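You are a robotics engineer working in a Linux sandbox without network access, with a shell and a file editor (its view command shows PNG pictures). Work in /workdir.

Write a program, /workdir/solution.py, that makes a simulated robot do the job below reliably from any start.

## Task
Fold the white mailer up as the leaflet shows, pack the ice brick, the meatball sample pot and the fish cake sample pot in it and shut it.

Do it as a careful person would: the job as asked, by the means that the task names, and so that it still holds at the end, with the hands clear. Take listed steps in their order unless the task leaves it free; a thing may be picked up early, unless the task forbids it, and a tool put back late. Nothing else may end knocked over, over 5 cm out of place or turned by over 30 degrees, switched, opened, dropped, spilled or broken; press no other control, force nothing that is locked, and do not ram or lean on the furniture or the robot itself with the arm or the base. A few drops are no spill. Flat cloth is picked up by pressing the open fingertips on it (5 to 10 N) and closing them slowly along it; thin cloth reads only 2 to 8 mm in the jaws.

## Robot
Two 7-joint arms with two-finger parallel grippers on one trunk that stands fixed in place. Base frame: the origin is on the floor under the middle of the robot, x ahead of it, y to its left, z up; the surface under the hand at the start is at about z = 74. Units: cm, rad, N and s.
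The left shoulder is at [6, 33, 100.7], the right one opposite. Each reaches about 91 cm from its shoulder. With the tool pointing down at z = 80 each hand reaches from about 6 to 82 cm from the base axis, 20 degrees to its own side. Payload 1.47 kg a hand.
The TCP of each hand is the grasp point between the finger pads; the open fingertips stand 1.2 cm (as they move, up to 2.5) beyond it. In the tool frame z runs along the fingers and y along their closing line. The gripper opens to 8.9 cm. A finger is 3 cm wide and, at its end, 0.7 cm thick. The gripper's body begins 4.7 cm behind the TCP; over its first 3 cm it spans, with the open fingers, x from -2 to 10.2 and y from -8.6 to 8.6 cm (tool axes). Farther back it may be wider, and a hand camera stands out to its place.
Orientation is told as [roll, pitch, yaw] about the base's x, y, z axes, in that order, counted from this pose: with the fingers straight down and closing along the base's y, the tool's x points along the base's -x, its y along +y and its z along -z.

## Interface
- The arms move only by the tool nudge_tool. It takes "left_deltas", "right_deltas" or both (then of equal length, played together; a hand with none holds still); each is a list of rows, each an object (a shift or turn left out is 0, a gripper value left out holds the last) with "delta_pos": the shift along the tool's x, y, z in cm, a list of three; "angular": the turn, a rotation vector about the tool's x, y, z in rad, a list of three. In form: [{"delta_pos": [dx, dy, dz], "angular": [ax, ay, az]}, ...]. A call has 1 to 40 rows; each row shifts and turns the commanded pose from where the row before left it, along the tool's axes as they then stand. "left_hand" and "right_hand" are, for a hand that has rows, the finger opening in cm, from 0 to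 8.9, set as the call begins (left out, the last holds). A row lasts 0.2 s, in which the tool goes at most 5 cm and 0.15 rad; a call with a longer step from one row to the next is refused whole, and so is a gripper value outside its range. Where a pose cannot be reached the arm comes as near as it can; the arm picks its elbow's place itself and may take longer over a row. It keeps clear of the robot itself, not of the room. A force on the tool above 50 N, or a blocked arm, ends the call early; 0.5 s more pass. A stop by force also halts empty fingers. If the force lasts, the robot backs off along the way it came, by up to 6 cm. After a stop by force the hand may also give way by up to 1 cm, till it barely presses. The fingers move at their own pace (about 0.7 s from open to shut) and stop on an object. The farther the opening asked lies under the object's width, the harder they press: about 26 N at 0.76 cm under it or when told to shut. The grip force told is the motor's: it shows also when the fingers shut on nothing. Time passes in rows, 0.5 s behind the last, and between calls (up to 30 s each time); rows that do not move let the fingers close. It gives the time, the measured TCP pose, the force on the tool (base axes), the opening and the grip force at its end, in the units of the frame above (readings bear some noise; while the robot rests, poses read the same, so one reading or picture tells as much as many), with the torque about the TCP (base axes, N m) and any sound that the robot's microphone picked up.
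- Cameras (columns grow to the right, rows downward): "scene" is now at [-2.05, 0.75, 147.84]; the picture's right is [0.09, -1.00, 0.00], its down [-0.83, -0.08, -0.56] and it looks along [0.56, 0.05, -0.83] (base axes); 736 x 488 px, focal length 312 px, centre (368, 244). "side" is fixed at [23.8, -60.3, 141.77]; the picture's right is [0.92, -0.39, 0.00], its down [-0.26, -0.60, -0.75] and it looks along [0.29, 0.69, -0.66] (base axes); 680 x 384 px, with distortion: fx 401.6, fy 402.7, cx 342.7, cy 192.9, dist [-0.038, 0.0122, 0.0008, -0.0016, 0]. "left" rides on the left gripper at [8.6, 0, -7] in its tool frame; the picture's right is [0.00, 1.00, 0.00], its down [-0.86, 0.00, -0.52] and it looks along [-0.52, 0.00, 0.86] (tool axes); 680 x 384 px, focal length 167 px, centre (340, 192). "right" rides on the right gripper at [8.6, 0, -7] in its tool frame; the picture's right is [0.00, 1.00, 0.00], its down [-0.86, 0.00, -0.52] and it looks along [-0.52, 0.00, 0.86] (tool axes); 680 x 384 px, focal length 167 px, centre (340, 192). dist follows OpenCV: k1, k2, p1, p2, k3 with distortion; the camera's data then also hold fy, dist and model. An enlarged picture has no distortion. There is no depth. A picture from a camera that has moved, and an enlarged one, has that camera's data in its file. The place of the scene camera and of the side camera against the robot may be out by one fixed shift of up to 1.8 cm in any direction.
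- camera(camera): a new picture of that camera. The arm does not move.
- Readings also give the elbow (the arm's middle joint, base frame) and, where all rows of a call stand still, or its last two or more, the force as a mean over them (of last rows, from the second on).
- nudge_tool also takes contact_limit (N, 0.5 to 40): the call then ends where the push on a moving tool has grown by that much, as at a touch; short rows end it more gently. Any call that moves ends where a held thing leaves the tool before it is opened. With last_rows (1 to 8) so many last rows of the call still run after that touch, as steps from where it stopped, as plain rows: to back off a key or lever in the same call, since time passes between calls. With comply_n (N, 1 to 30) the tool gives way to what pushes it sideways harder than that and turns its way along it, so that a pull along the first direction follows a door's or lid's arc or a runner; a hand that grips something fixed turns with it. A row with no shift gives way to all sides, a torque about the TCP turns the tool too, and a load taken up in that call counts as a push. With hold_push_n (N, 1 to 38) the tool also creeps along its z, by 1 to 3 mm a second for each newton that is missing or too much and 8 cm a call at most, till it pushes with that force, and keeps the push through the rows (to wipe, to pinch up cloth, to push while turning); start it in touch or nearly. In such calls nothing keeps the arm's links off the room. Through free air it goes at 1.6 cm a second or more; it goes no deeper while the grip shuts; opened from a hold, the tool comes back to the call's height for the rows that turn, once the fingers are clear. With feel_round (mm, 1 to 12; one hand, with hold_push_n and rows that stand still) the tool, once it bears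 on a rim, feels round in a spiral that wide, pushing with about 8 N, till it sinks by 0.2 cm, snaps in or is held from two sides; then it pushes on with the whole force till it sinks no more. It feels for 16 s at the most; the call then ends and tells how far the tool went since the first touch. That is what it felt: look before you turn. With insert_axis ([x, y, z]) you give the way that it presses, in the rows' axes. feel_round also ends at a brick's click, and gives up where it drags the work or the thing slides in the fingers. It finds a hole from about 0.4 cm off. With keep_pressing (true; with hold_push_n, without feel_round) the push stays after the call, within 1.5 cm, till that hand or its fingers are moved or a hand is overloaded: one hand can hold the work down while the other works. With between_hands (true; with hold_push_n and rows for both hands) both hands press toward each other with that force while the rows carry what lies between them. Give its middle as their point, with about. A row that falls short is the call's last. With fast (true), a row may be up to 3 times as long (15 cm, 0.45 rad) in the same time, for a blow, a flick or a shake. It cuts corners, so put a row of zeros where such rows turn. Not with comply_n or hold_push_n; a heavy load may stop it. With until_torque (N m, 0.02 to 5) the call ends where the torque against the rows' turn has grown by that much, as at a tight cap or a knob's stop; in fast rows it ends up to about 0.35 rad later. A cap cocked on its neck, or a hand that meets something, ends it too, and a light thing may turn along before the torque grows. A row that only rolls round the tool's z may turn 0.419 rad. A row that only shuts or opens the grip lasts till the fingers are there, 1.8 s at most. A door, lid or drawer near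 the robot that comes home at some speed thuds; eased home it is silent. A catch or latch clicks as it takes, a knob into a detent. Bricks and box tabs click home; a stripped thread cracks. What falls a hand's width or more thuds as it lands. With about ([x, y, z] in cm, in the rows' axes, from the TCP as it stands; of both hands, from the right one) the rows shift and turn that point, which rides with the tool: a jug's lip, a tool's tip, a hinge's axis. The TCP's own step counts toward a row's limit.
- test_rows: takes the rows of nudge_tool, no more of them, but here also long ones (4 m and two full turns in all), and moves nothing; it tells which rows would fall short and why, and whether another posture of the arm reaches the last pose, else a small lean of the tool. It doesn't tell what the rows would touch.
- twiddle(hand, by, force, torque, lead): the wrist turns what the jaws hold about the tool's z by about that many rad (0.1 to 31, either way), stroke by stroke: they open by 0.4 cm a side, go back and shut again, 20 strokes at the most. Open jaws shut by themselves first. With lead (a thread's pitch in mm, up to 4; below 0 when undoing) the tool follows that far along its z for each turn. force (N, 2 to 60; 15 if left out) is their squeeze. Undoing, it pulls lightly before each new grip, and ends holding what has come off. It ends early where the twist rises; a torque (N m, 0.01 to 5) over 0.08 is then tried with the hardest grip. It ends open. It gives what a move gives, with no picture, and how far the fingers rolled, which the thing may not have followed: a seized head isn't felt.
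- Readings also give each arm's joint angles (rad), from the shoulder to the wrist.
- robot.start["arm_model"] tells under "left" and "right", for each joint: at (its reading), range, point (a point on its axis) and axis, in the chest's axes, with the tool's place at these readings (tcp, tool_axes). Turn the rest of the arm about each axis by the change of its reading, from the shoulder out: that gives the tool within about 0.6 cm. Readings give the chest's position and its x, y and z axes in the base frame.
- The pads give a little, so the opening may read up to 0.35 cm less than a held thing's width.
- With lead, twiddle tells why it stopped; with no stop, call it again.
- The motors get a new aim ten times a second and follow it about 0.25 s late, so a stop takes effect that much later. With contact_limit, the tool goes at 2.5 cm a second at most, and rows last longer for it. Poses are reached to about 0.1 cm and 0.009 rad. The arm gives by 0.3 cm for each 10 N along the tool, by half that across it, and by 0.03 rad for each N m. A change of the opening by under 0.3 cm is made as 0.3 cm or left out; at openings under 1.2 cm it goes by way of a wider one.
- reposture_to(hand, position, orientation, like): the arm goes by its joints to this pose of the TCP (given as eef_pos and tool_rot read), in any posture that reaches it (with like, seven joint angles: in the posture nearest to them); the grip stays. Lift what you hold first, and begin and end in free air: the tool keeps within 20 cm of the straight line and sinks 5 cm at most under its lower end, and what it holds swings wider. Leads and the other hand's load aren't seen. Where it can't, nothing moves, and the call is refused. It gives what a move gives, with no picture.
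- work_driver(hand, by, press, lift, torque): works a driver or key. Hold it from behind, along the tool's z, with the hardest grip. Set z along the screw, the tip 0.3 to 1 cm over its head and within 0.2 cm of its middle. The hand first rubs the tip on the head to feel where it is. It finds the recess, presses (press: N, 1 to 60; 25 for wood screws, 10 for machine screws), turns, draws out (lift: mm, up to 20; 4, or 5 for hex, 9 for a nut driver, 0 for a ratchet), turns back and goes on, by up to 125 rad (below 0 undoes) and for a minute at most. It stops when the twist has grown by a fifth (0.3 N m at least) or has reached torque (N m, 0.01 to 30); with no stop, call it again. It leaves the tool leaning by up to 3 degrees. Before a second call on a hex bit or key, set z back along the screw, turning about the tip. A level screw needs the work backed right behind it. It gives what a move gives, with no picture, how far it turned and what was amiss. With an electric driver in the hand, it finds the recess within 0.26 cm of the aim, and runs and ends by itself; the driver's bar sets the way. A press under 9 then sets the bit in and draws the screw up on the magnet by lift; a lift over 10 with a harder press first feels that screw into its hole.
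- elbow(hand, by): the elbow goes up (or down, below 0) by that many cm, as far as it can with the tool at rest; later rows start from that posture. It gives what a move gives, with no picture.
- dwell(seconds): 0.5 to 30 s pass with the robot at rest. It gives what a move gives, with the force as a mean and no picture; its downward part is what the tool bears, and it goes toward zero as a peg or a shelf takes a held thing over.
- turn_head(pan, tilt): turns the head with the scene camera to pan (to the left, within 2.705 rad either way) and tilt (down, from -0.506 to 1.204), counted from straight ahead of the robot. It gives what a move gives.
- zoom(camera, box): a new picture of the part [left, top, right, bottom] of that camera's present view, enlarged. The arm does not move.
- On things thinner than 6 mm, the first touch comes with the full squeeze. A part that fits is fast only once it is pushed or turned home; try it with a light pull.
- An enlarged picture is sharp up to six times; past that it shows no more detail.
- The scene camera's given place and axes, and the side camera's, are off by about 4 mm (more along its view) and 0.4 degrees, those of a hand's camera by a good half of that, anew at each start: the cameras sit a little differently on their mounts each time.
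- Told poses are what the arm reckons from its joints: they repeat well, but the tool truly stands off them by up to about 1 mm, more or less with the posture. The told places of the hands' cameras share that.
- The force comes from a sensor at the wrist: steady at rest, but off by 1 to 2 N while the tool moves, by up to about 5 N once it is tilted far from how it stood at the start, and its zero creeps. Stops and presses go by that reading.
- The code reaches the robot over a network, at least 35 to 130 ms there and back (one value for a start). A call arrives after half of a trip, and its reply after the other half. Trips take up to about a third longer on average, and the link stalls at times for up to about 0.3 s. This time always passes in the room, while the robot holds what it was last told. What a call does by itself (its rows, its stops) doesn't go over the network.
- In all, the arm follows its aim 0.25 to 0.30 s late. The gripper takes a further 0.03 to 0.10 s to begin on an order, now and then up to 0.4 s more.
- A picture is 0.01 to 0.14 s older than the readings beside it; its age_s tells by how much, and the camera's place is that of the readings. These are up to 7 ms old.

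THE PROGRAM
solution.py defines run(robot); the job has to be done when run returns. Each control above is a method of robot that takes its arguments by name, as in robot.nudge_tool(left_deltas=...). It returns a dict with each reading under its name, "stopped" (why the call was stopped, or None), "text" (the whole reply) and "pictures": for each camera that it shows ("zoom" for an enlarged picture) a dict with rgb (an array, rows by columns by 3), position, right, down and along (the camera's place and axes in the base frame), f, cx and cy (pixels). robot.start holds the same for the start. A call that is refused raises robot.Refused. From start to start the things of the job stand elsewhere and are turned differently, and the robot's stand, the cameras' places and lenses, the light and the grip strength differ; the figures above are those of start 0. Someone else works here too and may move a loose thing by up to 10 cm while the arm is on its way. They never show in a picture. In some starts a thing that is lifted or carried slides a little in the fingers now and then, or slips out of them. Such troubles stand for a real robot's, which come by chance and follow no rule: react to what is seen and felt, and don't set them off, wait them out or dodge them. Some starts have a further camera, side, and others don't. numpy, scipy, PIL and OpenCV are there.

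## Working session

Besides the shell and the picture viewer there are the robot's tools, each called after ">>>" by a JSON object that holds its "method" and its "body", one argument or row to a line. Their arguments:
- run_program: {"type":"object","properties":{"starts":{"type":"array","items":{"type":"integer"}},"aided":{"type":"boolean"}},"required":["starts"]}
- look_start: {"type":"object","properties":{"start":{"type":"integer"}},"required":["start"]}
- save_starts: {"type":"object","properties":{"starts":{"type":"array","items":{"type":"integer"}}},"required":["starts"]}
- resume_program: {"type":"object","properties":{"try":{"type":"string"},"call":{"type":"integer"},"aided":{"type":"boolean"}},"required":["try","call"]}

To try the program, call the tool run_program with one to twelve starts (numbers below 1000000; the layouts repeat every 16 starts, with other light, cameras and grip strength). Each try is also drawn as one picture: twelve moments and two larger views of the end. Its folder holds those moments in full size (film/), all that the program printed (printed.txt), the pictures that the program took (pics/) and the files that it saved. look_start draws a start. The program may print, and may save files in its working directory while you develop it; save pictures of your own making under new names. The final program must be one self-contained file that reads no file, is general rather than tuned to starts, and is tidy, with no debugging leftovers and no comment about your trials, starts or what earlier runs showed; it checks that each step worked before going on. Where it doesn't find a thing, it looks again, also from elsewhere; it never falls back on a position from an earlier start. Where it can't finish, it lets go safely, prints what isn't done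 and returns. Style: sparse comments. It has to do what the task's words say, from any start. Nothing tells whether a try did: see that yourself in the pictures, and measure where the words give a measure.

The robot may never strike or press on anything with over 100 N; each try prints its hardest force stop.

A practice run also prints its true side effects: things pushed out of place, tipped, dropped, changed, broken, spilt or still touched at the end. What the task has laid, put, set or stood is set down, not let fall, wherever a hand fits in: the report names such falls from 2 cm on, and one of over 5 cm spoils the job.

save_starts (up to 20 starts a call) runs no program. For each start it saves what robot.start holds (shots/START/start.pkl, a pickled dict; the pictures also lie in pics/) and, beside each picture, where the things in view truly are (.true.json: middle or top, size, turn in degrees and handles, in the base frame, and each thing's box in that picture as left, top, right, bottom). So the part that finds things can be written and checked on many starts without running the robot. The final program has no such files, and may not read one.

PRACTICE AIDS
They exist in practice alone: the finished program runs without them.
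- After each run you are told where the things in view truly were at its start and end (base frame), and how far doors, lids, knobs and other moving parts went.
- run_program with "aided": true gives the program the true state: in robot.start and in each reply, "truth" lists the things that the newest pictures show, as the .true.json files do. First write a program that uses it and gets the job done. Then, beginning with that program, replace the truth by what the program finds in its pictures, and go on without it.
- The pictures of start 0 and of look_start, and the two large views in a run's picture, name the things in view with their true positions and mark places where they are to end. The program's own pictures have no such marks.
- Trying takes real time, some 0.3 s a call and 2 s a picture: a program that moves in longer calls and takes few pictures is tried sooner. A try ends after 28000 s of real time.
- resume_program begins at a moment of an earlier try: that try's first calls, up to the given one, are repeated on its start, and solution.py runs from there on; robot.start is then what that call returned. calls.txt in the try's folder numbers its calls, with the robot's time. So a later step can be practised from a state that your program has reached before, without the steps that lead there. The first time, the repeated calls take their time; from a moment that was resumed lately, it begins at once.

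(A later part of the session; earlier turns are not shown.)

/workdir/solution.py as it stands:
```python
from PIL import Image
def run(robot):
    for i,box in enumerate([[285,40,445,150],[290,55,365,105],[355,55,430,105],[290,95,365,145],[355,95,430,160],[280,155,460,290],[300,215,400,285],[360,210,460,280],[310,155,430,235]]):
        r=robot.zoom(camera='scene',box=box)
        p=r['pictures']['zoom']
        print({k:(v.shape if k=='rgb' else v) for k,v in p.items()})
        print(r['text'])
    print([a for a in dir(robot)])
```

>>> {"method": "run_program", "body": {
  "starts": [14],
  "aided": true
}}

```text
start 14: the program ran to its end; ended at 1 s after 9 calls; force stops 0; side effects: none; picture: runs/002_start14/film.png
truly, at the start (base frame, cm): white mailer middle [41.3, 1.4, 74.1], turned -90.0 degrees; ice brick middle [39.3, -34.6, 75.0], turned 115.0 degrees; white mailer inside top [41.7, 1.4, 74.3], turned -90.0 degrees; meatball sample pot middle [49.0, 31.0, 75.1], turned 112.0 degrees; fish cake sample pot middle [29.4, 22.3, 75.1], turned -35.0 degrees; white mailer right inner wall middle [41.3, -16.5, 74.1], turned to 0.0 degrees (shut 90.0, open 0.0); white mailer right wall top middle [41.3, -13.6, 74.1], turned to -0.0 degrees (shut 90.0, open 0.0); white mailer right outer wall middle [41.3, -10.6, 74.1], turned to -0.0 degrees (shut 90.0, open 0.0); white mailer right back ear middle [48.9, -9.8, 74.1], turned to 0.0 degrees (shut 90.0, open 0.0); white mailer right front ear middle [33.6, -9.8, 74.1], turned to -0.0 degrees (shut 90.0, open 0.0); white mailer right lid wing middle [56.8, -8.7, 74.1], turned to 0.0 degrees (shut 90.0, open 0.0); white mailer left inner wall middle [41.3, 19.3, 74.1], turned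 to -0.0 degrees (shut 90.0, open 0.0); white mailer left wall top middle [41.3, 16.4, 74.1], turned to -0.0 degrees (shut 90.0, open 0.0); white mailer back wall middle [49.1, 1.4, 74.1], turned to -0.0 degrees (shut 90.0, open 0.0); white mailer left outer wall middle [41.3, 13.4, 74.1], turned to -0.0 degrees (shut 90.0, open 0.0); white mailer front wall middle [33.5, 1.4, 74.1], turned to 0.0 degrees (shut 90.0, open 0.0)
truly, at the end (base frame, cm): white mailer middle [41.3, 1.4, 74.1], turned -90.0 degrees; ice brick middle [39.3, -34.6, 75.0], turned 115.0 degrees; white mailer inside top [41.7, 1.4, 74.3], turned -90.0 degrees; meatball sample pot middle [49.0, 31.0, 75.1], turned 112.0 degrees; fish cake sample pot middle [29.4, 22.3, 75.1], turned -35.0 degrees; white mailer right inner wall middle [41.3, -16.5, 74.1], turned to 0.0 degrees (shut 90.0, open 0.0); white mailer right wall top middle [41.3, -13.6, 74.1], turned to -0.0 degrees (shut 90.0, open 0.0); white mailer right outer wall middle [41.3, -10.6, 74.1], turned to -0.0 degrees (shut 90.0, open 0.0); white mailer right back ear middle [48.9, -9.8, 74.1], turned to 0.0 degrees (shut 90.0, open 0.0); white mailer right front ear middle [33.6, -9.8, 74.1], turned to -0.0 degrees (shut 90.0, open 0.0); white mailer right lid wing middle [56.8, -8.7, 74.1], turned to 0.0 degrees (shut 90.0, open 0.0); white mailer left inner wall middle [41.3, 19.3, 74.1], turned to -0.0 degrees (shut 90.0, open 0.0); white mailer left wall top middle [41.3, 16.4, 74.1], turned to -0.0 degrees (shut 90.0, open 0.0); white mailer back wall middle [49.1, 1.4, 74.1], turned to -0.0 degrees (shut 90.0, open 0.0); white mailer left outer wall middle [41.3, 13.4, 74.1], turned to -0.0 degrees (shut 90.0, open 0.0);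 white mailer front wall middle [33.5, 1.4, 74.1], turned to 0.0 degrees (shut 90.0, open 0.0)
truly, parts that move: white mailer right inner wall turns from 90 (shut) to 0 (open) degrees: 0 at the start, 0 to 0 on the way, 0 at the end; white mailer right wall top turns from 90 (shut) to 0 (open) degrees: -0 at the start, -0 to -0 on the way, -0 at the end; white mailer right outer wall turns from 90 (shut) to 0 (open) degrees: -0 at the start, -0 to -0 on the way, -0 at the end; white mailer right back ear turns from 90 (shut) to 0 (open) degrees: 0 at the start, 0 to 0 on the way, 0 at the end; white mailer right front ear turns from 90 (shut) to 0 (open) degrees: -0 at the start, -0 to -0 on the way, -0 at the end; white mailer right lid wing turns from 90 (shut) to 0 (open) degrees: 0 at the start, 0 to 0 on the way, 0 at the end; white mailer left inner wall turns from 90 (shut) to 0 (open) degrees: -0 at the start, -0 to -0 on the way, -0 at the end; white mailer left wall top turns from 90 (shut) to 0 (open) degrees: -0 at the start, -0 to -0 on the way, -0 at the end
  0.    ]), 'down': array([-0.8515, -0.035 , -0.5233]), 'along': array([ 0.5228,  0.0215, -0.8522]), 'f': 3187.3, 'cx': 128.9, 'cy': 1844.6, 'age_s': 0.044, 'rgb': (488, 736, 3)}
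9.76 times; it has an f, cx and cy of its own
{'position': array([ -2.36,   0.33, 147.5 ]), 'right': array([ 0.0411, -0.9992,  0.    ]), 'down': array([-0.8515, -0.035 , -0.5233]), 'along': array([ 0.5228,  0.0215, -0.8522]), 'f': 3187.3, 'cx': 763.3, 'cy': 1454.2, 'age_s': 0.047, 'rgb': (488, 736, 3)}
9.76 times; it has an f, cx and cy of its own
{'position': array([ -2.37,   0.33, 147.5 ]), 'right': array([ 0.0411, -0.9992,  0.    ]), 'down': array([-0.8515, -0.035 , -0.5233]), 'along': array([ 0.5228,  0.0215, -0.8522]), 'f': 2451.8, 'cx': 184.1, 'cy': 1118.6, 'age_s': 0.04, 'rgb': (488, 736, 3)}
7.51 times; it has an f, cx and cy of its own
{'position': array([ -2.37,   0.33, 147.5 ]), 'right': array([ 0.0411, -0.9992,  0.    ]), 'down': array([-0.8515, -0.035 , -0.5233]), 'along': array([ 0.5228,  0.0215, -0.8522]), 'f': 1180.5, 'cx': 360.8, 'cy': 321.7, 'age_s': 0.023, 'rgb': (488, 736, 3)}
3.61 times; it has an f, cx and cy of its own
{'position': array([ -2.36,   0.33, 147.5 ]), 'right': array([ 0.0411, -0.9992,  0.    ]), 'down': array([-0.8515, -0.035 , -0.5233]), 'along': array([ 0.5228,  0.0215, -0.8522]), 'f': 2276.6, 'cx': 493.5, 'cy': 202.2, 'age_s': 0.017, 'rgb': (488, 736, 3)}
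6.97 times; it has an f, cx and cy of its own
{'position': array([ -2.36,   0.33, 147.5 ]), 'right': array([ 0.0411, -0.9992,  0.    ]), 'down': array([-0.8515, -0.035 , -0.5233]), 'along': array([ 0.5228,  0.0215, -0.8522]), 'f': 2276.6, 'cx': 75.2, 'cy': 237.0, 'age_s': 0.043, 'rgb': (488, 736, 3)}
6.97 times; it has an f, cx and cy of its own
{'position': array([ -2.37,   0.33, 147.5 ]), 'right': array([ 0.0411, -0.9992,  0.    ]), 'down': array([-0.8515, -0.035 , -0.5233]), 'along': array([ 0.5228,  0.0215, -0.8522]), 'f': 1992.1, 'cx': 355.8, 'cy': 542.9, 'age_s': 0.026, 'rgb': (488, 736, 3)}
6.10 times; it has an f, cx and cy of its own
['Refused', '__class__', '__delattr__', '__dict__', '__dir__', '__doc__', '__eq__', '__firstlineno__', '__format__', '__ge__', '__getattr__', '__getattribute__', '__getstate__', '__gt__', '__hash__', '__init__', '__init_subclass__', '__le__', '__lt__', '__module__', '__ne__', '__new__', '__reduce__', '__reduce_ex__', '__repr__', '__setattr__', '__sizeof__', '__static_attributes__', '__str__', '__subclasshook__', '__weakref__', '_answer', '_n', 'start']
```

```bash
cd /workdir; ls -R runs | head -60; cat runs/002_start14/calls.txt; python3 -c "
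from PIL import Image
import glob
f=sorted(glob.glob('runs/002_start14/pics/*zoom*.png'));print(f)
W=Image.new('RGB',(736*2,488*2))
for j in range(4): W.paste(Image.open(f[j+1]),((j%2)*736,(j//2)*488))
W.save('/tmp/a.png')
for j in range(4): W.paste(Image.open(f[j+5]),((j%2)*736,(j//2)*488))
W.save('/tmp/b.png')
"
```

```text
runs:
002_start14

runs/002_start14:
calls.txt
film
film.png
pics
printed.txt
solution.py

runs/002_start14/film:
00_0s.png
01_0s.png
02_0s.png
03_0s.png
04_0s.png
05_0s.png
06_1s.png
07_1s.png
08_1s.png
09_1s.png
10_1s.png
11_1s.png

runs/002_start14/pics:
000_left.json
000_left.png
000_right.json
000_right.png
000_scene.json
000_scene.png
000_side.json
000_side.png
001_zoom.json
001_zoom.png
002_zoom.json
002_zoom.png
003_zoom.json
003_zoom.png
004_zoom.json
004_zoom.png
005_zoom.json
005_zoom.png
006_zoom.json
006_zoom.png
007_zoom.json
007_zoom.png
008_zoom.json
008_zoom.png
009_zoom.json
009_zoom.png
1 0.1 s zoom
2 0.1 s zoom
3 0.2 s zoom
4 0.3 s zoom
5 0.3 s zoom
6 0.4 s zoom
7 0.5 s zoom
8 0.5 s zoom
9 0.6 s zoom
['runs/002_start14/pics/001_zoom.png', 'runs/002_start14/pics/002_zoom.png', 'runs/002_start14/pics/003_zoom.png', 'runs/002_start14/pics/004_zoom.png', 'runs/002_start14/pics/005_zoom.png', 'runs/002_start14/pics/006_zoom.png', 'runs/002_start14/pics/007_zoom.png', 'runs/002_start14/pics/008_zoom.png', 'runs/002_start14/pics/009_zoom.png']
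```

View /tmp/a.png

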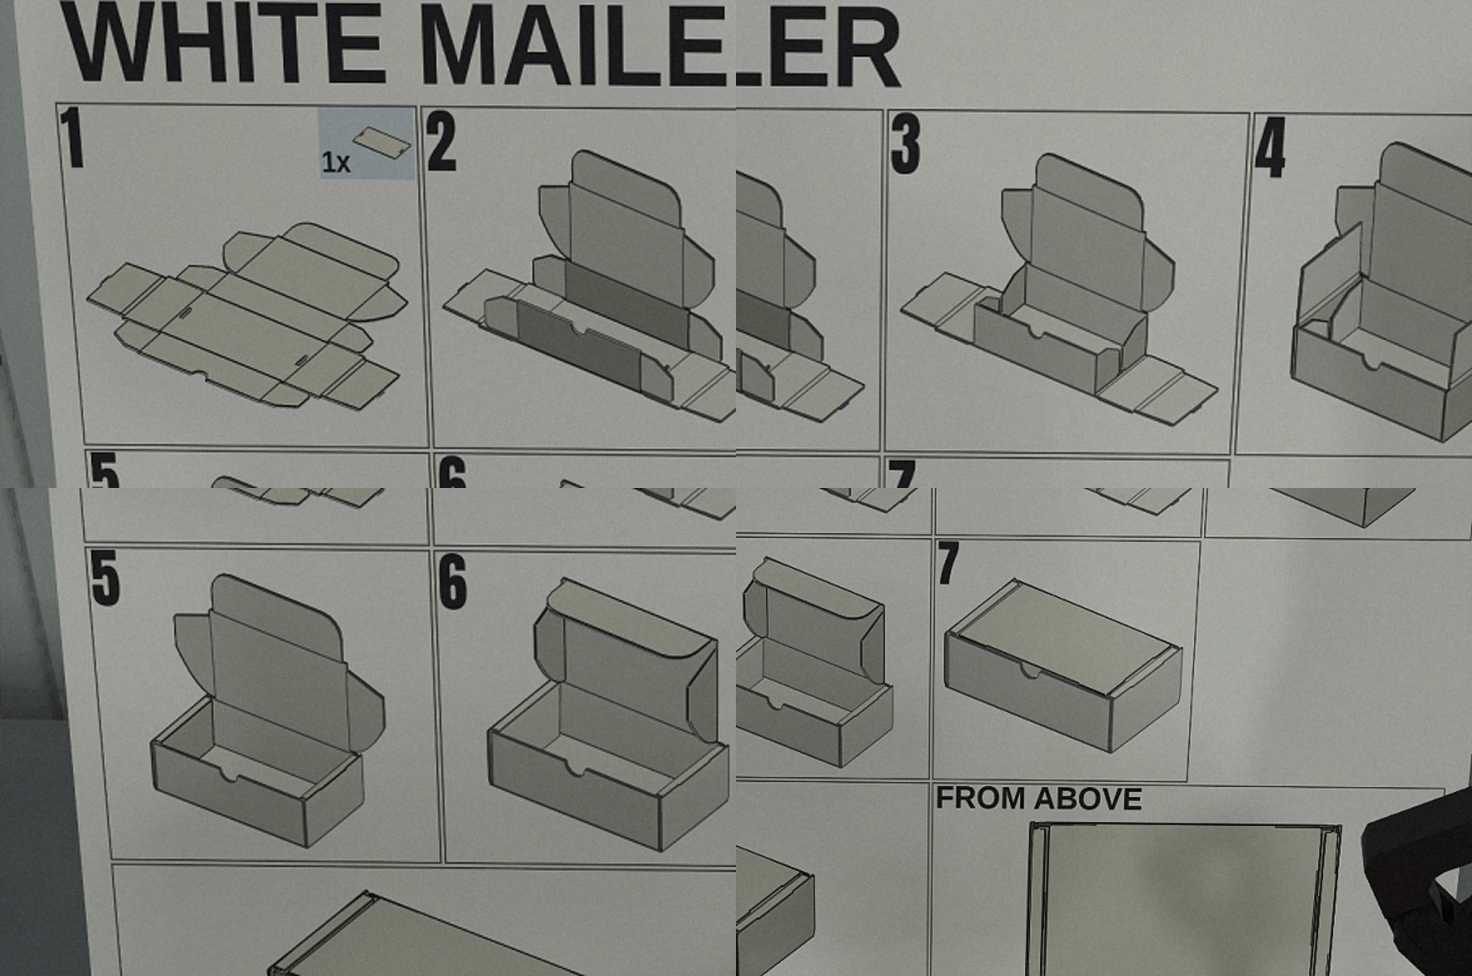

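View /tmp/b.png

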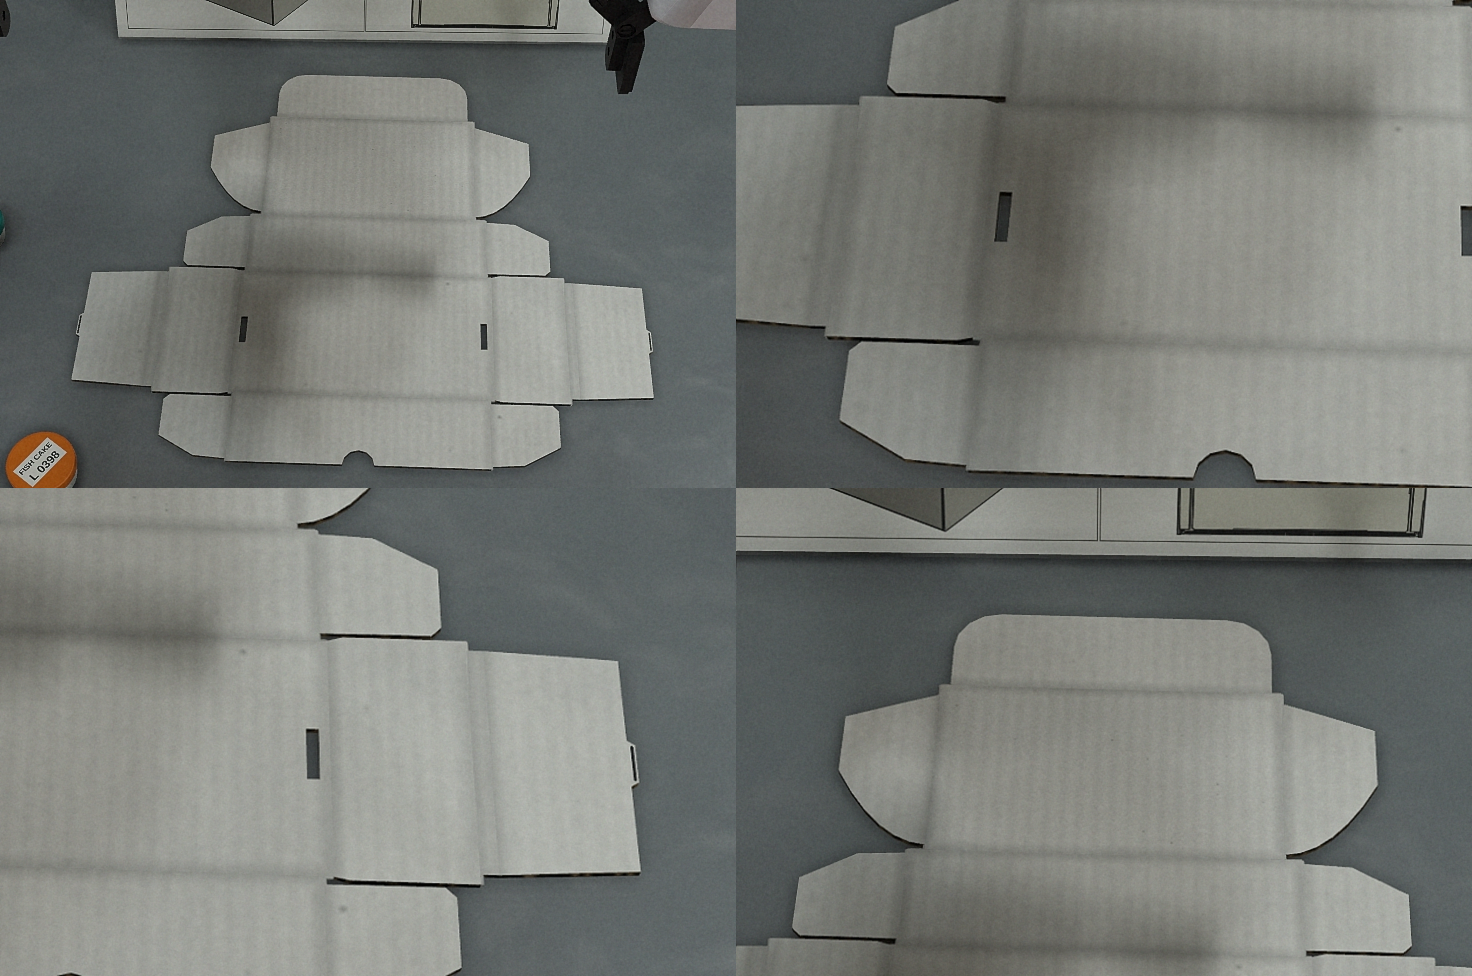

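```bash
cd /workdir; mkdir -p dev; cat > dev/geo.py <<'E'
import json,glob,numpy as np
acc={}
for s in range(16):
    th={}
    for f in glob.glob(f'shots/{s}/pics/*.true.json'):
        for t in json.load(open(f))['things']: th[t['name']]=t
    m=th['white mailer'];c=np.array(m['centre']);a=np.radians(m['yaw'])
    R=np.array([[np.cos(a),-np.sin(a),0],[np.sin(a),np.cos(a),0],[0,0,1]])
    for n,t in th.items():
        if 'moves' in t:
            acc.setdefault(n,[]).append(np.r_[R.T@(t['pivot']-c),R.T@(t['centre']-c),R.T@t['axis'],R.T@(t['handles'][0]-c) if 'handles' in t else np.zeros(3), t['shut_open']])
np.set_printoptions(precision=2,suppress=True,linewidth=200)
for n in sorted(acc): print(n[13:].ljust(18),len(acc[n]),np.mean(acc[n],0))
E
python3 dev/geo.py
cat > dev/rect.py <<'E'
import json,glob,numpy as np,cv2
def load(f):
    j=json.load(open(f+'.json'));j['rgb']=cv2.imread(f+'.png');return j
def proj(p,P):
    d=P-np.array(p['position']);z=d@np.array(p['along'])
    return np.stack([p['cx']+p['f']*(d@np.array(p['right']))/z,p['cy']+p['f']*(d@np.array(p['down']))/z],-1)
S=32
u,v=np.meshgrid(np.arange(-23*S,23*S)/S,-np.arange(-27*S,13*S)/S)
P=np.stack([41.3+v,1.4-u,74.3+0*u],-1)
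out=None
for k in (6,7,8,9):
    p=load(f'runs/002_start14/pics/00{k}_zoom');q=proj(p,P).astype(np.float32)
    im=cv2.remap(p['rgb'],q[...,0]-.5,q[...,1]-.5,cv2.INTER_CUBIC)
    ok=(q[...,0]>2)&(q[...,0]<733)&(q[...,1]>2)&(q[...,1]<485)
    if out is None: out=im
    else: out[ok]=im[ok]
cv2.imwrite('/tmp/rect_raw.png',out)
for x in range(-22,23,2):
    cv2.line(out,((x+23)*S,0),((x+23)*S,40*S),(0,0,255) if x==0 else (255,150,0),1);cv2.putText(out,str(x),((x+23)*S+2,12),0,.45,(0,255,255))
for y in range(-12,27,2):
    cv2.line(out,(0,(27-y)*S),(46*S,(27-y)*S),(0,0,255) if y==0 else (255,150,0),1);cv2.putText(out,str(y),(2,(27-y)*S-2),0,.45,(0,255,255))
cv2.imwrite('/tmp/a.png',out)
E
python3 dev/rect.py
```

```text
back wall          15 [-0.01  5.16  0.   -0.03  7.81  0.    1.    0.    0.    0.    0.    0.   90.    0.  ]
front wall         14 [-0.   -5.14  0.    0.01 -7.78  0.   -1.   -0.    0.    0.    0.    0.   90.    0.  ]
left back ear      12 [ -8.99   7.86   0.   -11.25   7.65   0.    -0.     1.     0.   -12.95   7.26   0.    90.     0.  ]
left front ear     12 [ -8.99  -7.88   0.   -11.23  -7.67   0.    -0.     1.     0.   -12.95  -7.29   0.    90.     0.  ]
left inner wall    11 [-15.33  -0.01   0.   -17.9   -0.02   0.    -0.     1.     0.   -19.73  -0.02   0.    90.     0.  ]
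left lid wing      11 [ -8.21  15.28   0.   -10.12  15.53   0.     0.     1.     0.   -11.83  16.59   0.    90.     0.  ]
left outer wall    13 [ -9.35   0.01   0.   -12.01  -0.02   0.    -0.     1.     0.     0.     0.     0.    90.     0.  ]
left wall top      13 [-14.65  -0.02   0.   -15.01  -0.02   0.    -0.     1.     0.     0.     0.     0.    90.     0.  ]
lid                13 [-0.02 10.45  0.   -0.02 15.45  0.    1.    0.    0.    0.    0.    0.   90.    0.  ]
right back ear     8 [ 8.99  7.89  0.   11.21  7.68  0.    0.   -1.    0.   12.91  7.28  0.   90.    0.  ]
right front ear    8 [ 8.99 -7.88  0.   11.24 -7.64  0.    0.   -1.    0.   12.95 -7.24  0.   90.    0.  ]
right inner wall   8 [15.31  0.01  0.   17.87  0.02  0.    0.   -1.    0.   19.7  -0.01  0.   90.    0.  ]
right lid wing     11 [ 8.14 15.3   0.   10.07 15.54  0.    0.   -1.    0.   11.74 16.62  0.   90.    0.  ]
right outer wall   8 [ 9.33  0.    0.   12.01  0.02  0.    0.   -1.    0.    0.    0.    0.   90.    0.  ]
right wall top     7 [14.63  0.01  0.   14.98  0.01  0.    0.   -1.    0.    0.    0.    0.   90.    0.  ]
tuck flap          11 [-0.04 20.41  0.   -0.04 22.73  0.    1.    0.    0.   -0.04 24.22  0.   90.    0.  ]
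```

View /tmp/a.png

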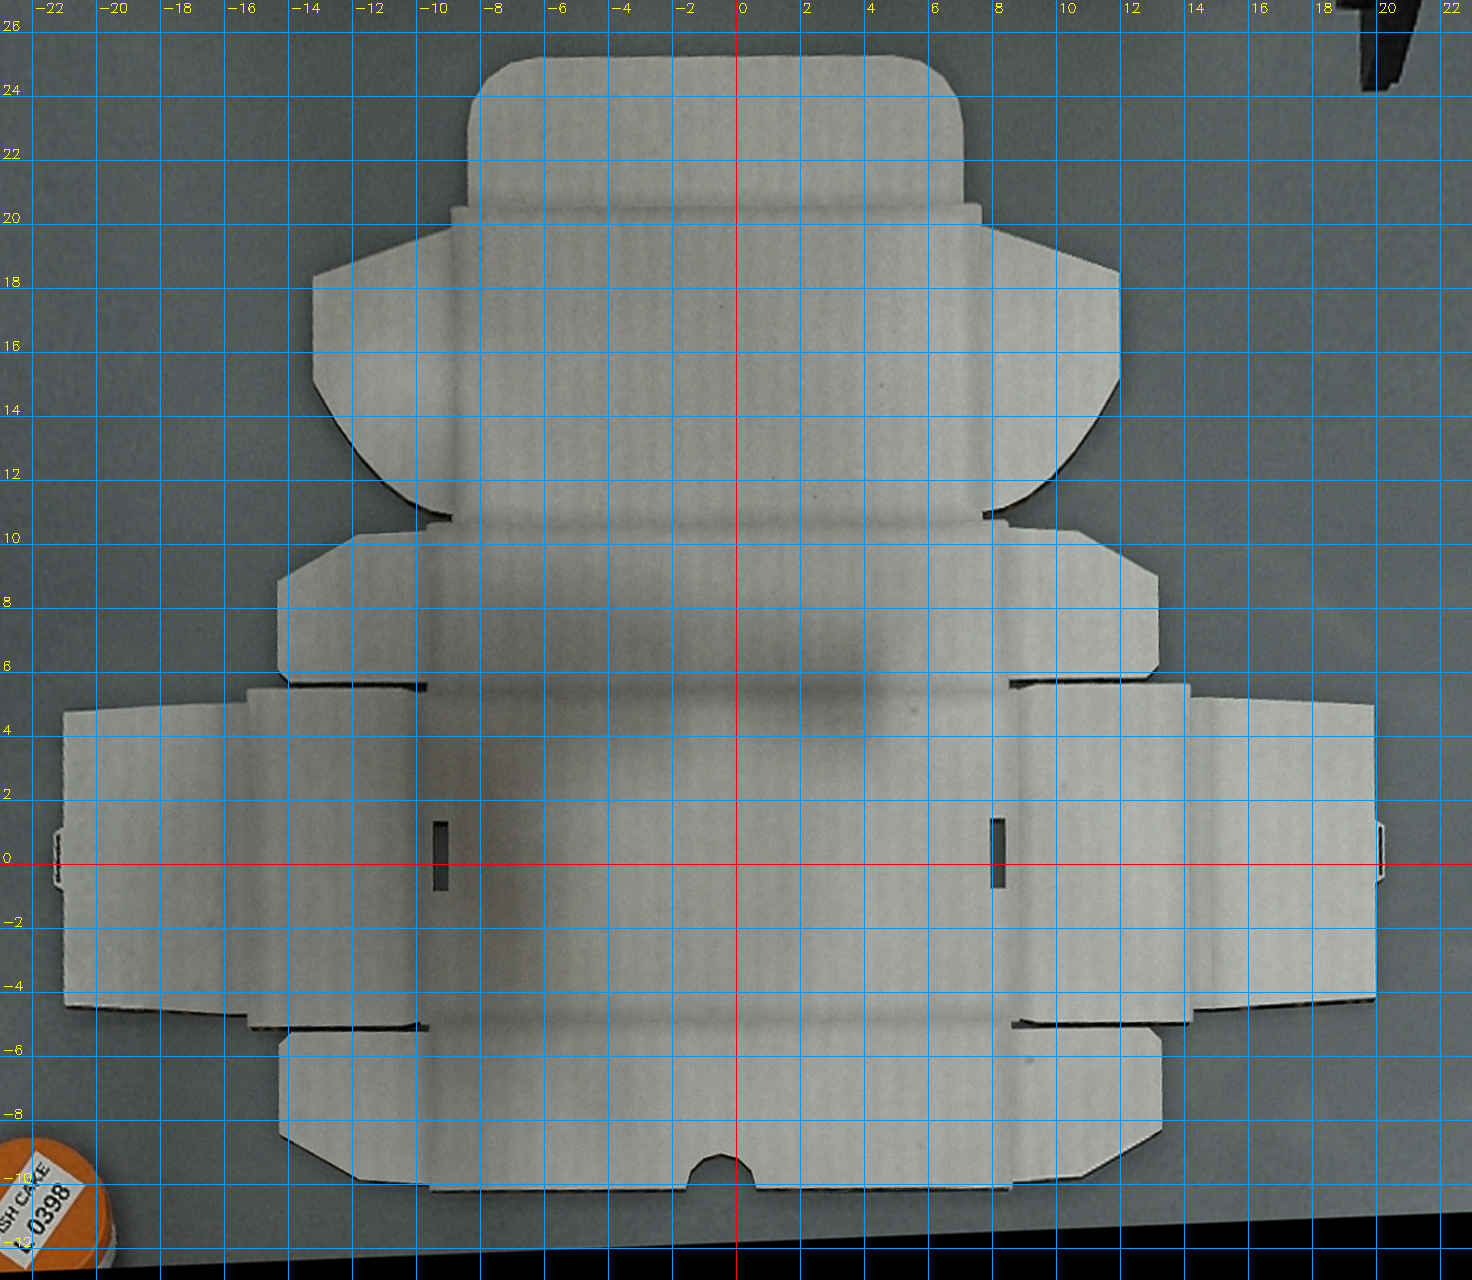

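View /workdir/runs/002_start14/film.png

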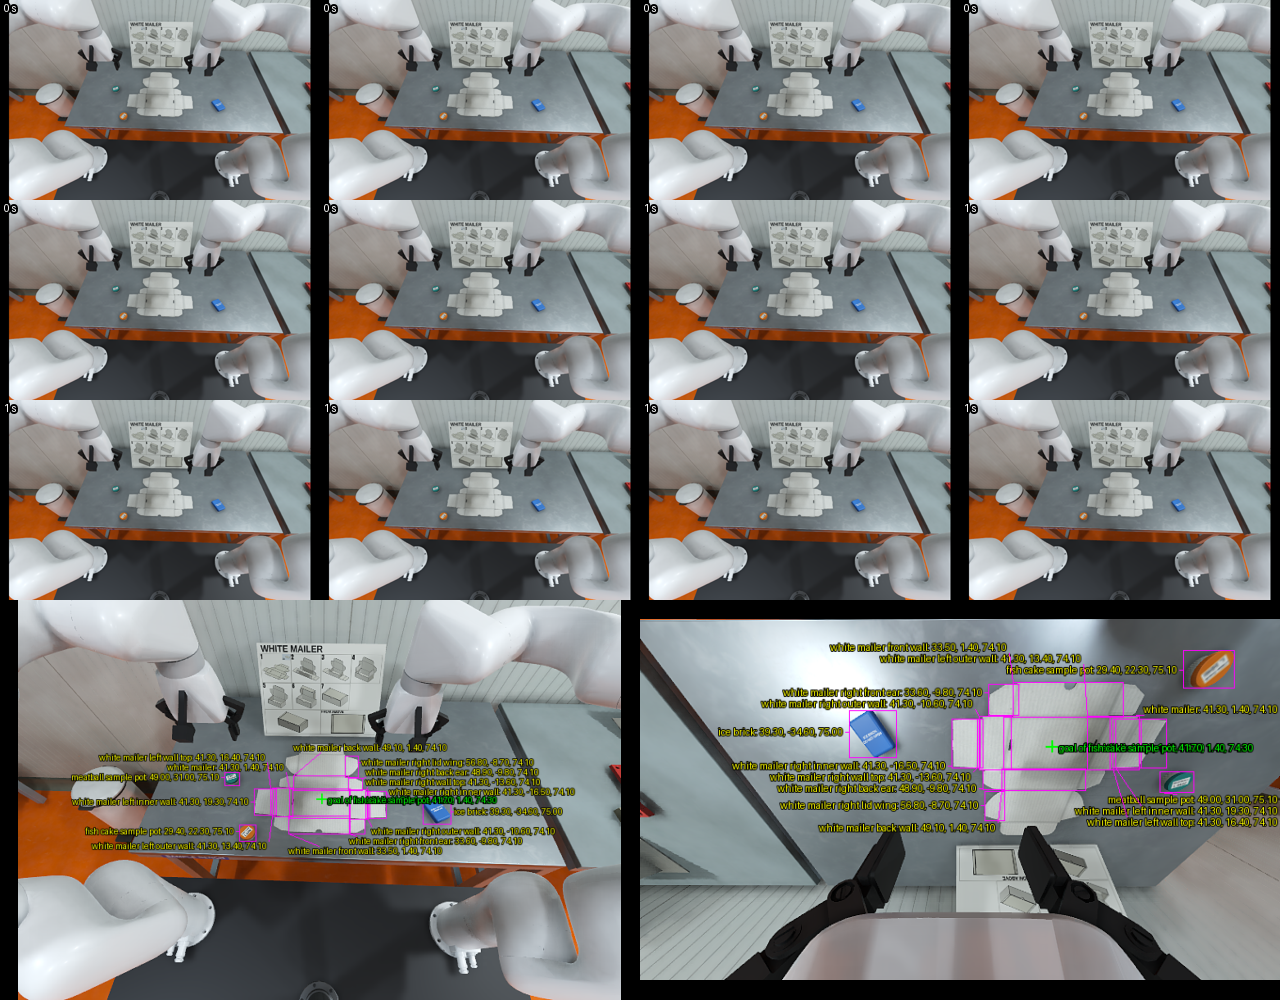

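```bash
cd /workdir; cat > dev/lib0.py <<'E'
import numpy as np, cv2, time
from scipy.spatial.transform import Rotation as Rot
np.set_printoptions(precision=2,suppress=True,linewidth=200)
R0=np.diag([-1.,1,-1])
def rv(v): return Rot.from_rotvec(np.asarray(v,float)).as_matrix()
def lg(R): return Rot.from_matrix(R).as_rotvec()
def unit(v):
    v=np.asarray(v,float);return v/np.linalg.norm(v)
def rpy(r=0,p=0,y=0): return Rot.from_euler('xyz',[r,p,y]).as_matrix()@R0
def frame(z,x):
    z=unit(z);x=np.asarray(x,float);x=unit(x-z*(x@z));return np.stack([x,np.cross(z,x),z],1)
def tipz(w):
    c=np.clip((w/2+2.6-3.5)/5.5,-1,1);return 5.91+5.5*np.sqrt(1-c*c)+6.1-15
class Bot:
    def __init__(s,robot):
        s.r=robot;s.last=dict(robot.start);s.cmd={};s.ang={};s.T={}
        s.take(robot.start)
        for h in('left','right'): s.sync(h)
    def take(s,r):
        s.last.update({k:v for k,v in r.items()})
        for t in r.get('truth',None) or []:
            if isinstance(t,dict): s.T[t['name'].replace('white mailer ','')]=t
        return r
    def pose(s,h): return np.array(s.last[h+'_eef_pos']),rpy(*s.last[h+'_tool_rot'])
    def F(s,h): return np.array(s.last[h+'_contact_force'])
    def sync(s,h): s.cmd[h]=s.pose(h)
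    def go(s,left=None,right=None,lw=None,rw=None,step=4.5,astep=.14,**kw):
        paths={h:p for h,p in(('left',left),('right',right)) if p is not None}
        n=max(len(p) for p in paths.values())
        rows={h:[] for h in paths};cur={h:s.cmd[h] for h in paths}
        for i in range(n):
            tg={h:paths[h][min(i,len(paths[h])-1)] for h in paths}
            k=1
            for h in paths:
                k=max(k,int(np.ceil(np.linalg.norm(tg[h][0]-cur[h][0])/step-1e-9)),int(np.ceil(np.linalg.norm(lg(cur[h][1].T@tg[h][1]))/astep-1e-9)))
            for h in paths:
                p,R=cur[h];d=(np.asarray(tg[h][0],float)-p)/k;a=lg(R.T@tg[h][1])/k
                for j in range(k):
                    rows[h].append({'delta_pos':[float(x) for x in R.T@d],'angular':[float(x) for x in a]});R=R@rv(a)
                cur[h]=(np.asarray(tg[h][0],float),tg[h][1])
        N=len(next(iter(rows.values())))
        for i in range(0,N,40):
            a={h+'_deltas':rows[h][i:i+40] for h in rows}
            if i==0 and lw is not None: a['left_hand']=lw
            if i==0 and rw is not None: a['right_hand']=rw
            r=s.take(s.r.nudge_tool(**a,**kw))
            if r['stopped']:
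                print('STOPPED',r['stopped'])
                for h in paths: s.sync(h)
                return r
        s.cmd.update(cur)
        for h in paths:
            e=np.linalg.norm(s.pose(h)[0]-cur[h][0]);ea=np.linalg.norm(lg(s.pose(h)[1].T@cur[h][1]))
            if (e>1 or ea>.06) and 'hold_push_n' not in kw: print('SHORT',h,round(e,2),round(ea,3),r['text'][:300] if 't:'!=r['text'][:2] else r['text'].split('head pan')[-1])
        return r
    def st(s,tag=''):
        print(tag,'t=%.1f'%s.last['t'],*['| %s p%s c%s F%s w%.2f'%(h[0],s.pose(h)[0],s.pose(h)[0]-s.cmd[h][0],s.F(h),s.last[h+'_width']) for h in('left','right')])
    def angles(s):
        print('   ',{k:v['now'] for k,v in s.T.items() if 'now' in v and abs(v['now'])>.4},s.T['white mailer']['centre'],s.T['white mailer']['yaw'],s.T['white mailer'].get('tilt'))
E
cat > dev/e1.py <<'E'
def run(robot):
    b=Bot(robot)
    print(type(robot.start['truth']))
    t0=time.time()
    r=b.go(right=[(np.array([45,-14,95.]),rpy(0,0,np.pi/2*0))],left=[(np.array([40,24,100.]),rpy())],rw=0,lw=8.9)
    print(time.time()-t0,r['text'],r.keys(),list(r['pictures']))
    b.st()
    for c in('scene','side'):
        p=robot.start['pictures'][c]
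        d=np.array([45,-14,99.])-p['position'];x=p['cx']+p['f']*(d@p['right'])/(d@p['along']);y=p['cy']+p['f']*(d@p['down'])/(d@p['along'])
        robot.zoom(camera=c,box=[int(x-80),max(0,int(y-55)),int(x+80),int(y+55)])
    # left camera looks at right gripper, along its x axis
    r=b.go(right=[(np.array([45,-8,90.]),rpy(0,0,np.pi/2))],left=[(np.array([45,12,92.]),frame([0,-1,-.0],[0,0,1])@rv([0,.54,0]))],lw=8.9)
    b.st();print(r['text'])
    robot.zoom(camera='left',box=[240,100,440,260])
    b.go(right=[b.cmd['right']]*3,rw=8.9)
    robot.zoom(camera='left',box=[240,100,440,260])
    b.go(right=[(np.array([45,-8,90.]),rpy(0,0,0))],rw=0)
    robot.zoom(camera='left',box=[240,100,440,260])
    print(time.time()-t0)
    # press test
    b.go(right=[(np.array([41,-28,82.]),rpy(0,0,0))],left=[(np.array([41.3,1.4,85.]),rpy())],lw=0)
    b.go(left=[(np.array([41.3,1.4,77.5]),rpy())]);b.st()
    r=b.go(left=[(np.array([41.3,1.4,76.]),rpy())],step=.2,contact_limit=4);b.st();print(r['text'])
    for i in range(3):
        b.go(left=[b.cmd['left']]*2);b.st('zero')
    for i in range(3):
        p,R=b.cmd['left'];b.go(left=[(p-[0,0,.15],R)]);b.st('down')
    for i in range(3):
        b.go(left=[b.cmd['left']]*2);b.st('zero')
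    for i in range(4):
        p,R=b.cmd['left'];b.go(left=[(p+[0,.3,0],R)]);b.st('side');b.angles()
    print(time.time()-t0)
E
cat dev/lib0.py dev/e1.py > solution.py
```

```text
(no output)
```

>>> {"method": "run_program", "body": {
  "starts": [14],
  "aided": true
}}

```text
start 14: the program ran to its end; ended at 28 s after 25 calls; force stops 0; side effects: sample box is still touched; picture: runs/003_start14/film.png
truly, at the start (base frame, cm): white mailer middle [41.3, 1.4, 74.1], turned -90.0 degrees; ice brick middle [39.3, -34.6, 75.0], turned 115.0 degrees; white mailer inside top [41.7, 1.4, 74.3], turned -90.0 degrees; meatball sample pot middle [49.0, 31.0, 75.1], turned 112.0 degrees; fish cake sample pot middle [29.4, 22.3, 75.1], turned -35.0 degrees; white mailer right inner wall middle [41.3, -16.5, 74.1], turned to 0.0 degrees (shut 90.0, open 0.0); white mailer right wall top middle [41.3, -13.6, 74.1], turned to -0.0 degrees (shut 90.0, open 0.0); white mailer right outer wall middle [41.3, -10.6, 74.1], turned to -0.0 degrees (shut 90.0, open 0.0); white mailer right back ear middle [48.9, -9.8, 74.1], turned to 0.0 degrees (shut 90.0, open 0.0); white mailer right front ear middle [33.6, -9.8, 74.1], turned to -0.0 degrees (shut 90.0, open 0.0); white mailer right lid wing middle [56.8, -8.7, 74.1], turned to 0.0 degrees (shut 90.0, open 0.0); white mailer left inner wall middle [41.3, 19.3, 74.1], turned to -0.0 degrees (shut 90.0, open 0.0); white mailer left wall top middle [41.3, 16.4, 74.1], turned to -0.0 degrees (shut 90.0, open 0.0); white mailer back wall middle [49.1, 1.4, 74.1], turned to -0.0 degrees (shut 90.0, open 0.0); white mailer left outer wall middle [41.3, 13.4, 74.1], turned to -0.0 degrees (shut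 90.0, open 0.0); white mailer front wall middle [33.5, 1.4, 74.1], turned to 0.0 degrees (shut 90.0, open 0.0)
truly, at the end (base frame, cm): white mailer middle [41.4, 1.8, 74.1], turned -90.0 degrees; ice brick middle [39.3, -34.6, 75.0], turned 115.0 degrees; white mailer inside top [41.8, 1.8, 74.3], turned -90.0 degrees; meatball sample pot middle [49.0, 31.0, 75.1], turned 112.0 degrees; fish cake sample pot middle [29.4, 22.3, 75.1], turned -35.0 degrees; white mailer back wall middle [49.2, 1.8, 74.1], turned to 0.0 degrees (shut 90.0, open 0.0); white mailer front wall middle [33.6, 1.9, 74.2], turned to 0.1 degrees (shut 90.0, open 0.0); white mailer left outer wall middle [41.5, 13.8, 74.1], turned to 0.0 degrees (shut 90.0, open 0.0); white mailer left back ear middle [49.1, 13.0, 74.1], turned to 0.0 degrees (shut 90.0, open 0.0); white mailer left front ear middle [33.8, 13.1, 74.1], turned to 0.0 degrees (shut 90.0, open 0.0); white mailer left wall top middle [41.5, 16.8, 74.1], turned to -0.0 degrees (shut 90.0, open 0.0); white mailer right outer wall middle [41.3, -10.2, 74.1], turned to 0.0 degrees (shut 90.0, open 0.0); white mailer right inner wall middle [41.3, -16.1, 74.1], turned to -0.0 degrees (shut 90.0, open 0.0); white mailer lid middle [56.8, 1.8, 74.1], turned to 0.0 degrees (shut 90.0, open 0.0); white mailer left inner wall middle [41.5, 19.7, 74.1], turned to -0.0 degrees (shut 90.0, open 0.0); white mailer right back ear middle [49.0, -9.4, 74.1], turned to 0.0 degrees (shut 90.0, open 0.0)
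truly, parts that move: white mailer right inner wall turns from 90 (shut) to 0 (open) degrees: 0 at the start, 0 to 0 on the way, -0 at the end; white mailer right wall top turns from 90 (shut) to 0 (open) degrees: -0 at the start, -0 to -0 on the way, -0 at the end; white mailer right outer wall turns from 90 (shut) to 0 (open) degrees: -0 at the start, -0 to -0 on the way, 0 at the end; white mailer right back ear turns from 90 (shut) to 0 (open) degrees: 0 at the start, 0 to 0 on the way, 0 at the end; white mailer right front ear turns from 90 (shut) to 0 (open) degrees: -0 at the start, -0 to -0 on the way, 0 at the end; white mailer right lid wing turns from 90 (shut) to 0 (open) degrees: 0 at the start, 0 to 0 on the way, 0 at the end; white mailer left inner wall turns from 90 (shut) to 0 (open) degrees: -0 at the start, -0 to -0 on the way, -0 at the end; white mailer left wall top turns from 90 (shut) to 0 (open) degrees: -0 at the start, -0 to -0 on the way, -0 at the end
ow a turn about the tool's z of: [0.873, -6.283]
chest position: [0.0, -0.0, 100.7]
chest axes: [[1.0, 0.0, 0.0], [0.0, 1.0, 0.0], [0.0, 0.0, 1.0]]
head pan, tilt: [0.042, 1.019]
stopped in row 2 (left hand): the force on the tool changed by as much as was asked; the commanded pose now lies on the row's line, as far along as the tool got
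zero t=17.7 | l p[41.85  3.54 76.88] c[0.   0.   0.01] F[-0.2  0.4  0.9] w0.00 | r p[ 37.3  -27.57  82.64] c[-3.7   0.43  0.64] F[ 0.1 -0.2  0. ] w0.00
zero t=18.7 | l p[41.85  3.53 76.88] c[ 0.   -0.01  0.01] F[-0.1  0.3  0.8] w0.00 | r p[ 37.3  -27.57  82.64] c[-3.7   0.43  0.64] F[-0.1 -0.1  0. ] w0.00
zero t=19.7 | l p[41.85  3.53 76.88] c[ 0.   -0.01  0.01] F[-0.2  0.4  0.8] w0.00 | r p[ 37.3  -27.57  82.64] c[-3.7   0.43  0.64] F[-0.2  0.   0. ] w0.00
down t=20.5 | l p[41.87  3.51 76.85] c[ 0.02 -0.03  0.13] F[-0.8  0.9  3.7] w0.00 | r p[ 37.3  -27.57  82.64] c[-3.7   0.43  0.64] F[-0.1  0.   0. ] w0.00
down t=21.3 | l p[41.88  3.5  76.83] c[ 0.03 -0.04  0.26] F[-2.   2.   6.6] w0.00 | r p[ 37.3  -27.57  82.64] c[-3.7   0.43  0.64] F[-0.2  0.   0. ] w0.00
down t=22.1 | l p[41.9   3.49 76.82] c[ 0.05 -0.05  0.4 ] F[-2.6  2.5  8.6] w0.00 | r p[ 37.29 -27.57  82.64] c[-3.71  0.43  0.64] F[-0.1 -0.1 -0.1] w0.00
zero t=23.1 | l p[41.9   3.49 76.82] c[ 0.05 -0.05  0.4 ] F[-2.6  2.5  8.7] w0.00 | r p[ 37.29 -27.57  82.64] c[-3.71  0.43  0.64] F[ 0.1 -0.1  0. ] w0.00
zero t=24.1 | l p[41.9   3.48 76.82] c[ 0.05 -0.06  0.4 ] F[-2.5  2.5  8.7] w0.00 | r p[ 37.29 -27.57  82.64] c[-3.71  0.43  0.64] F[-0.2  0.   0.1] w0.00
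zero t=25.1 | l p[41.9   3.48 76.82] c[ 0.05 -0.06  0.4 ] F[-2.5  2.5  8.7] w0.00 | r p[ 37.29 -27.57  82.64] c[-3.71  0.43  0.64] F[-0.1  0.   0.1] w0.00
side t=25.9 | l p[41.92  3.56 76.84] c[ 0.07 -0.28  0.42] F[-0.8 -2.3  6.4] w0.00 | r p[ 37.3  -27.58  82.64] c[-3.7   0.42  0.64] F[-0.1 -0.1  0. ] w0.00
    {} [41.4, 1.4, 74.1] -90.0 0
side t=26.6 | l p[41.89  3.78 76.84] c[ 0.04 -0.36  0.42] F[-0.4 -3.2  7.8] w0.00 | r p[ 37.29 -27.58  82.64] c[-3.71  0.42  0.64] F[ 0.  -0.1  0. ] w0.00
    {} [41.4, 1.5, 74.1] -90.0 0
side t=27.5 | l p[41.88  4.1  76.84] c[ 0.03 -0.34  0.42] F[-1.  -2.8  7.2] w0.00 | r p[ 37.3  -27.57  82.64] c[-3.7   0.43  0.64] F[0.  0.  0.1] w0.00
    {} [41.4, 1.7, 74.1] -90.0 0
side t=28.3 | l p[41.9   4.39 76.84] c[ 0.05 -0.35  0.42] F[-0.1 -3.   6.4] w0.00 | r p[ 37.29 -27.58  82.64] c[-3.71  0.42  0.64] F[-0.1  0.  -0.1] w0.00
    {} [41.4, 1.8, 74.1] -90.0 0
13.249000549316406
```

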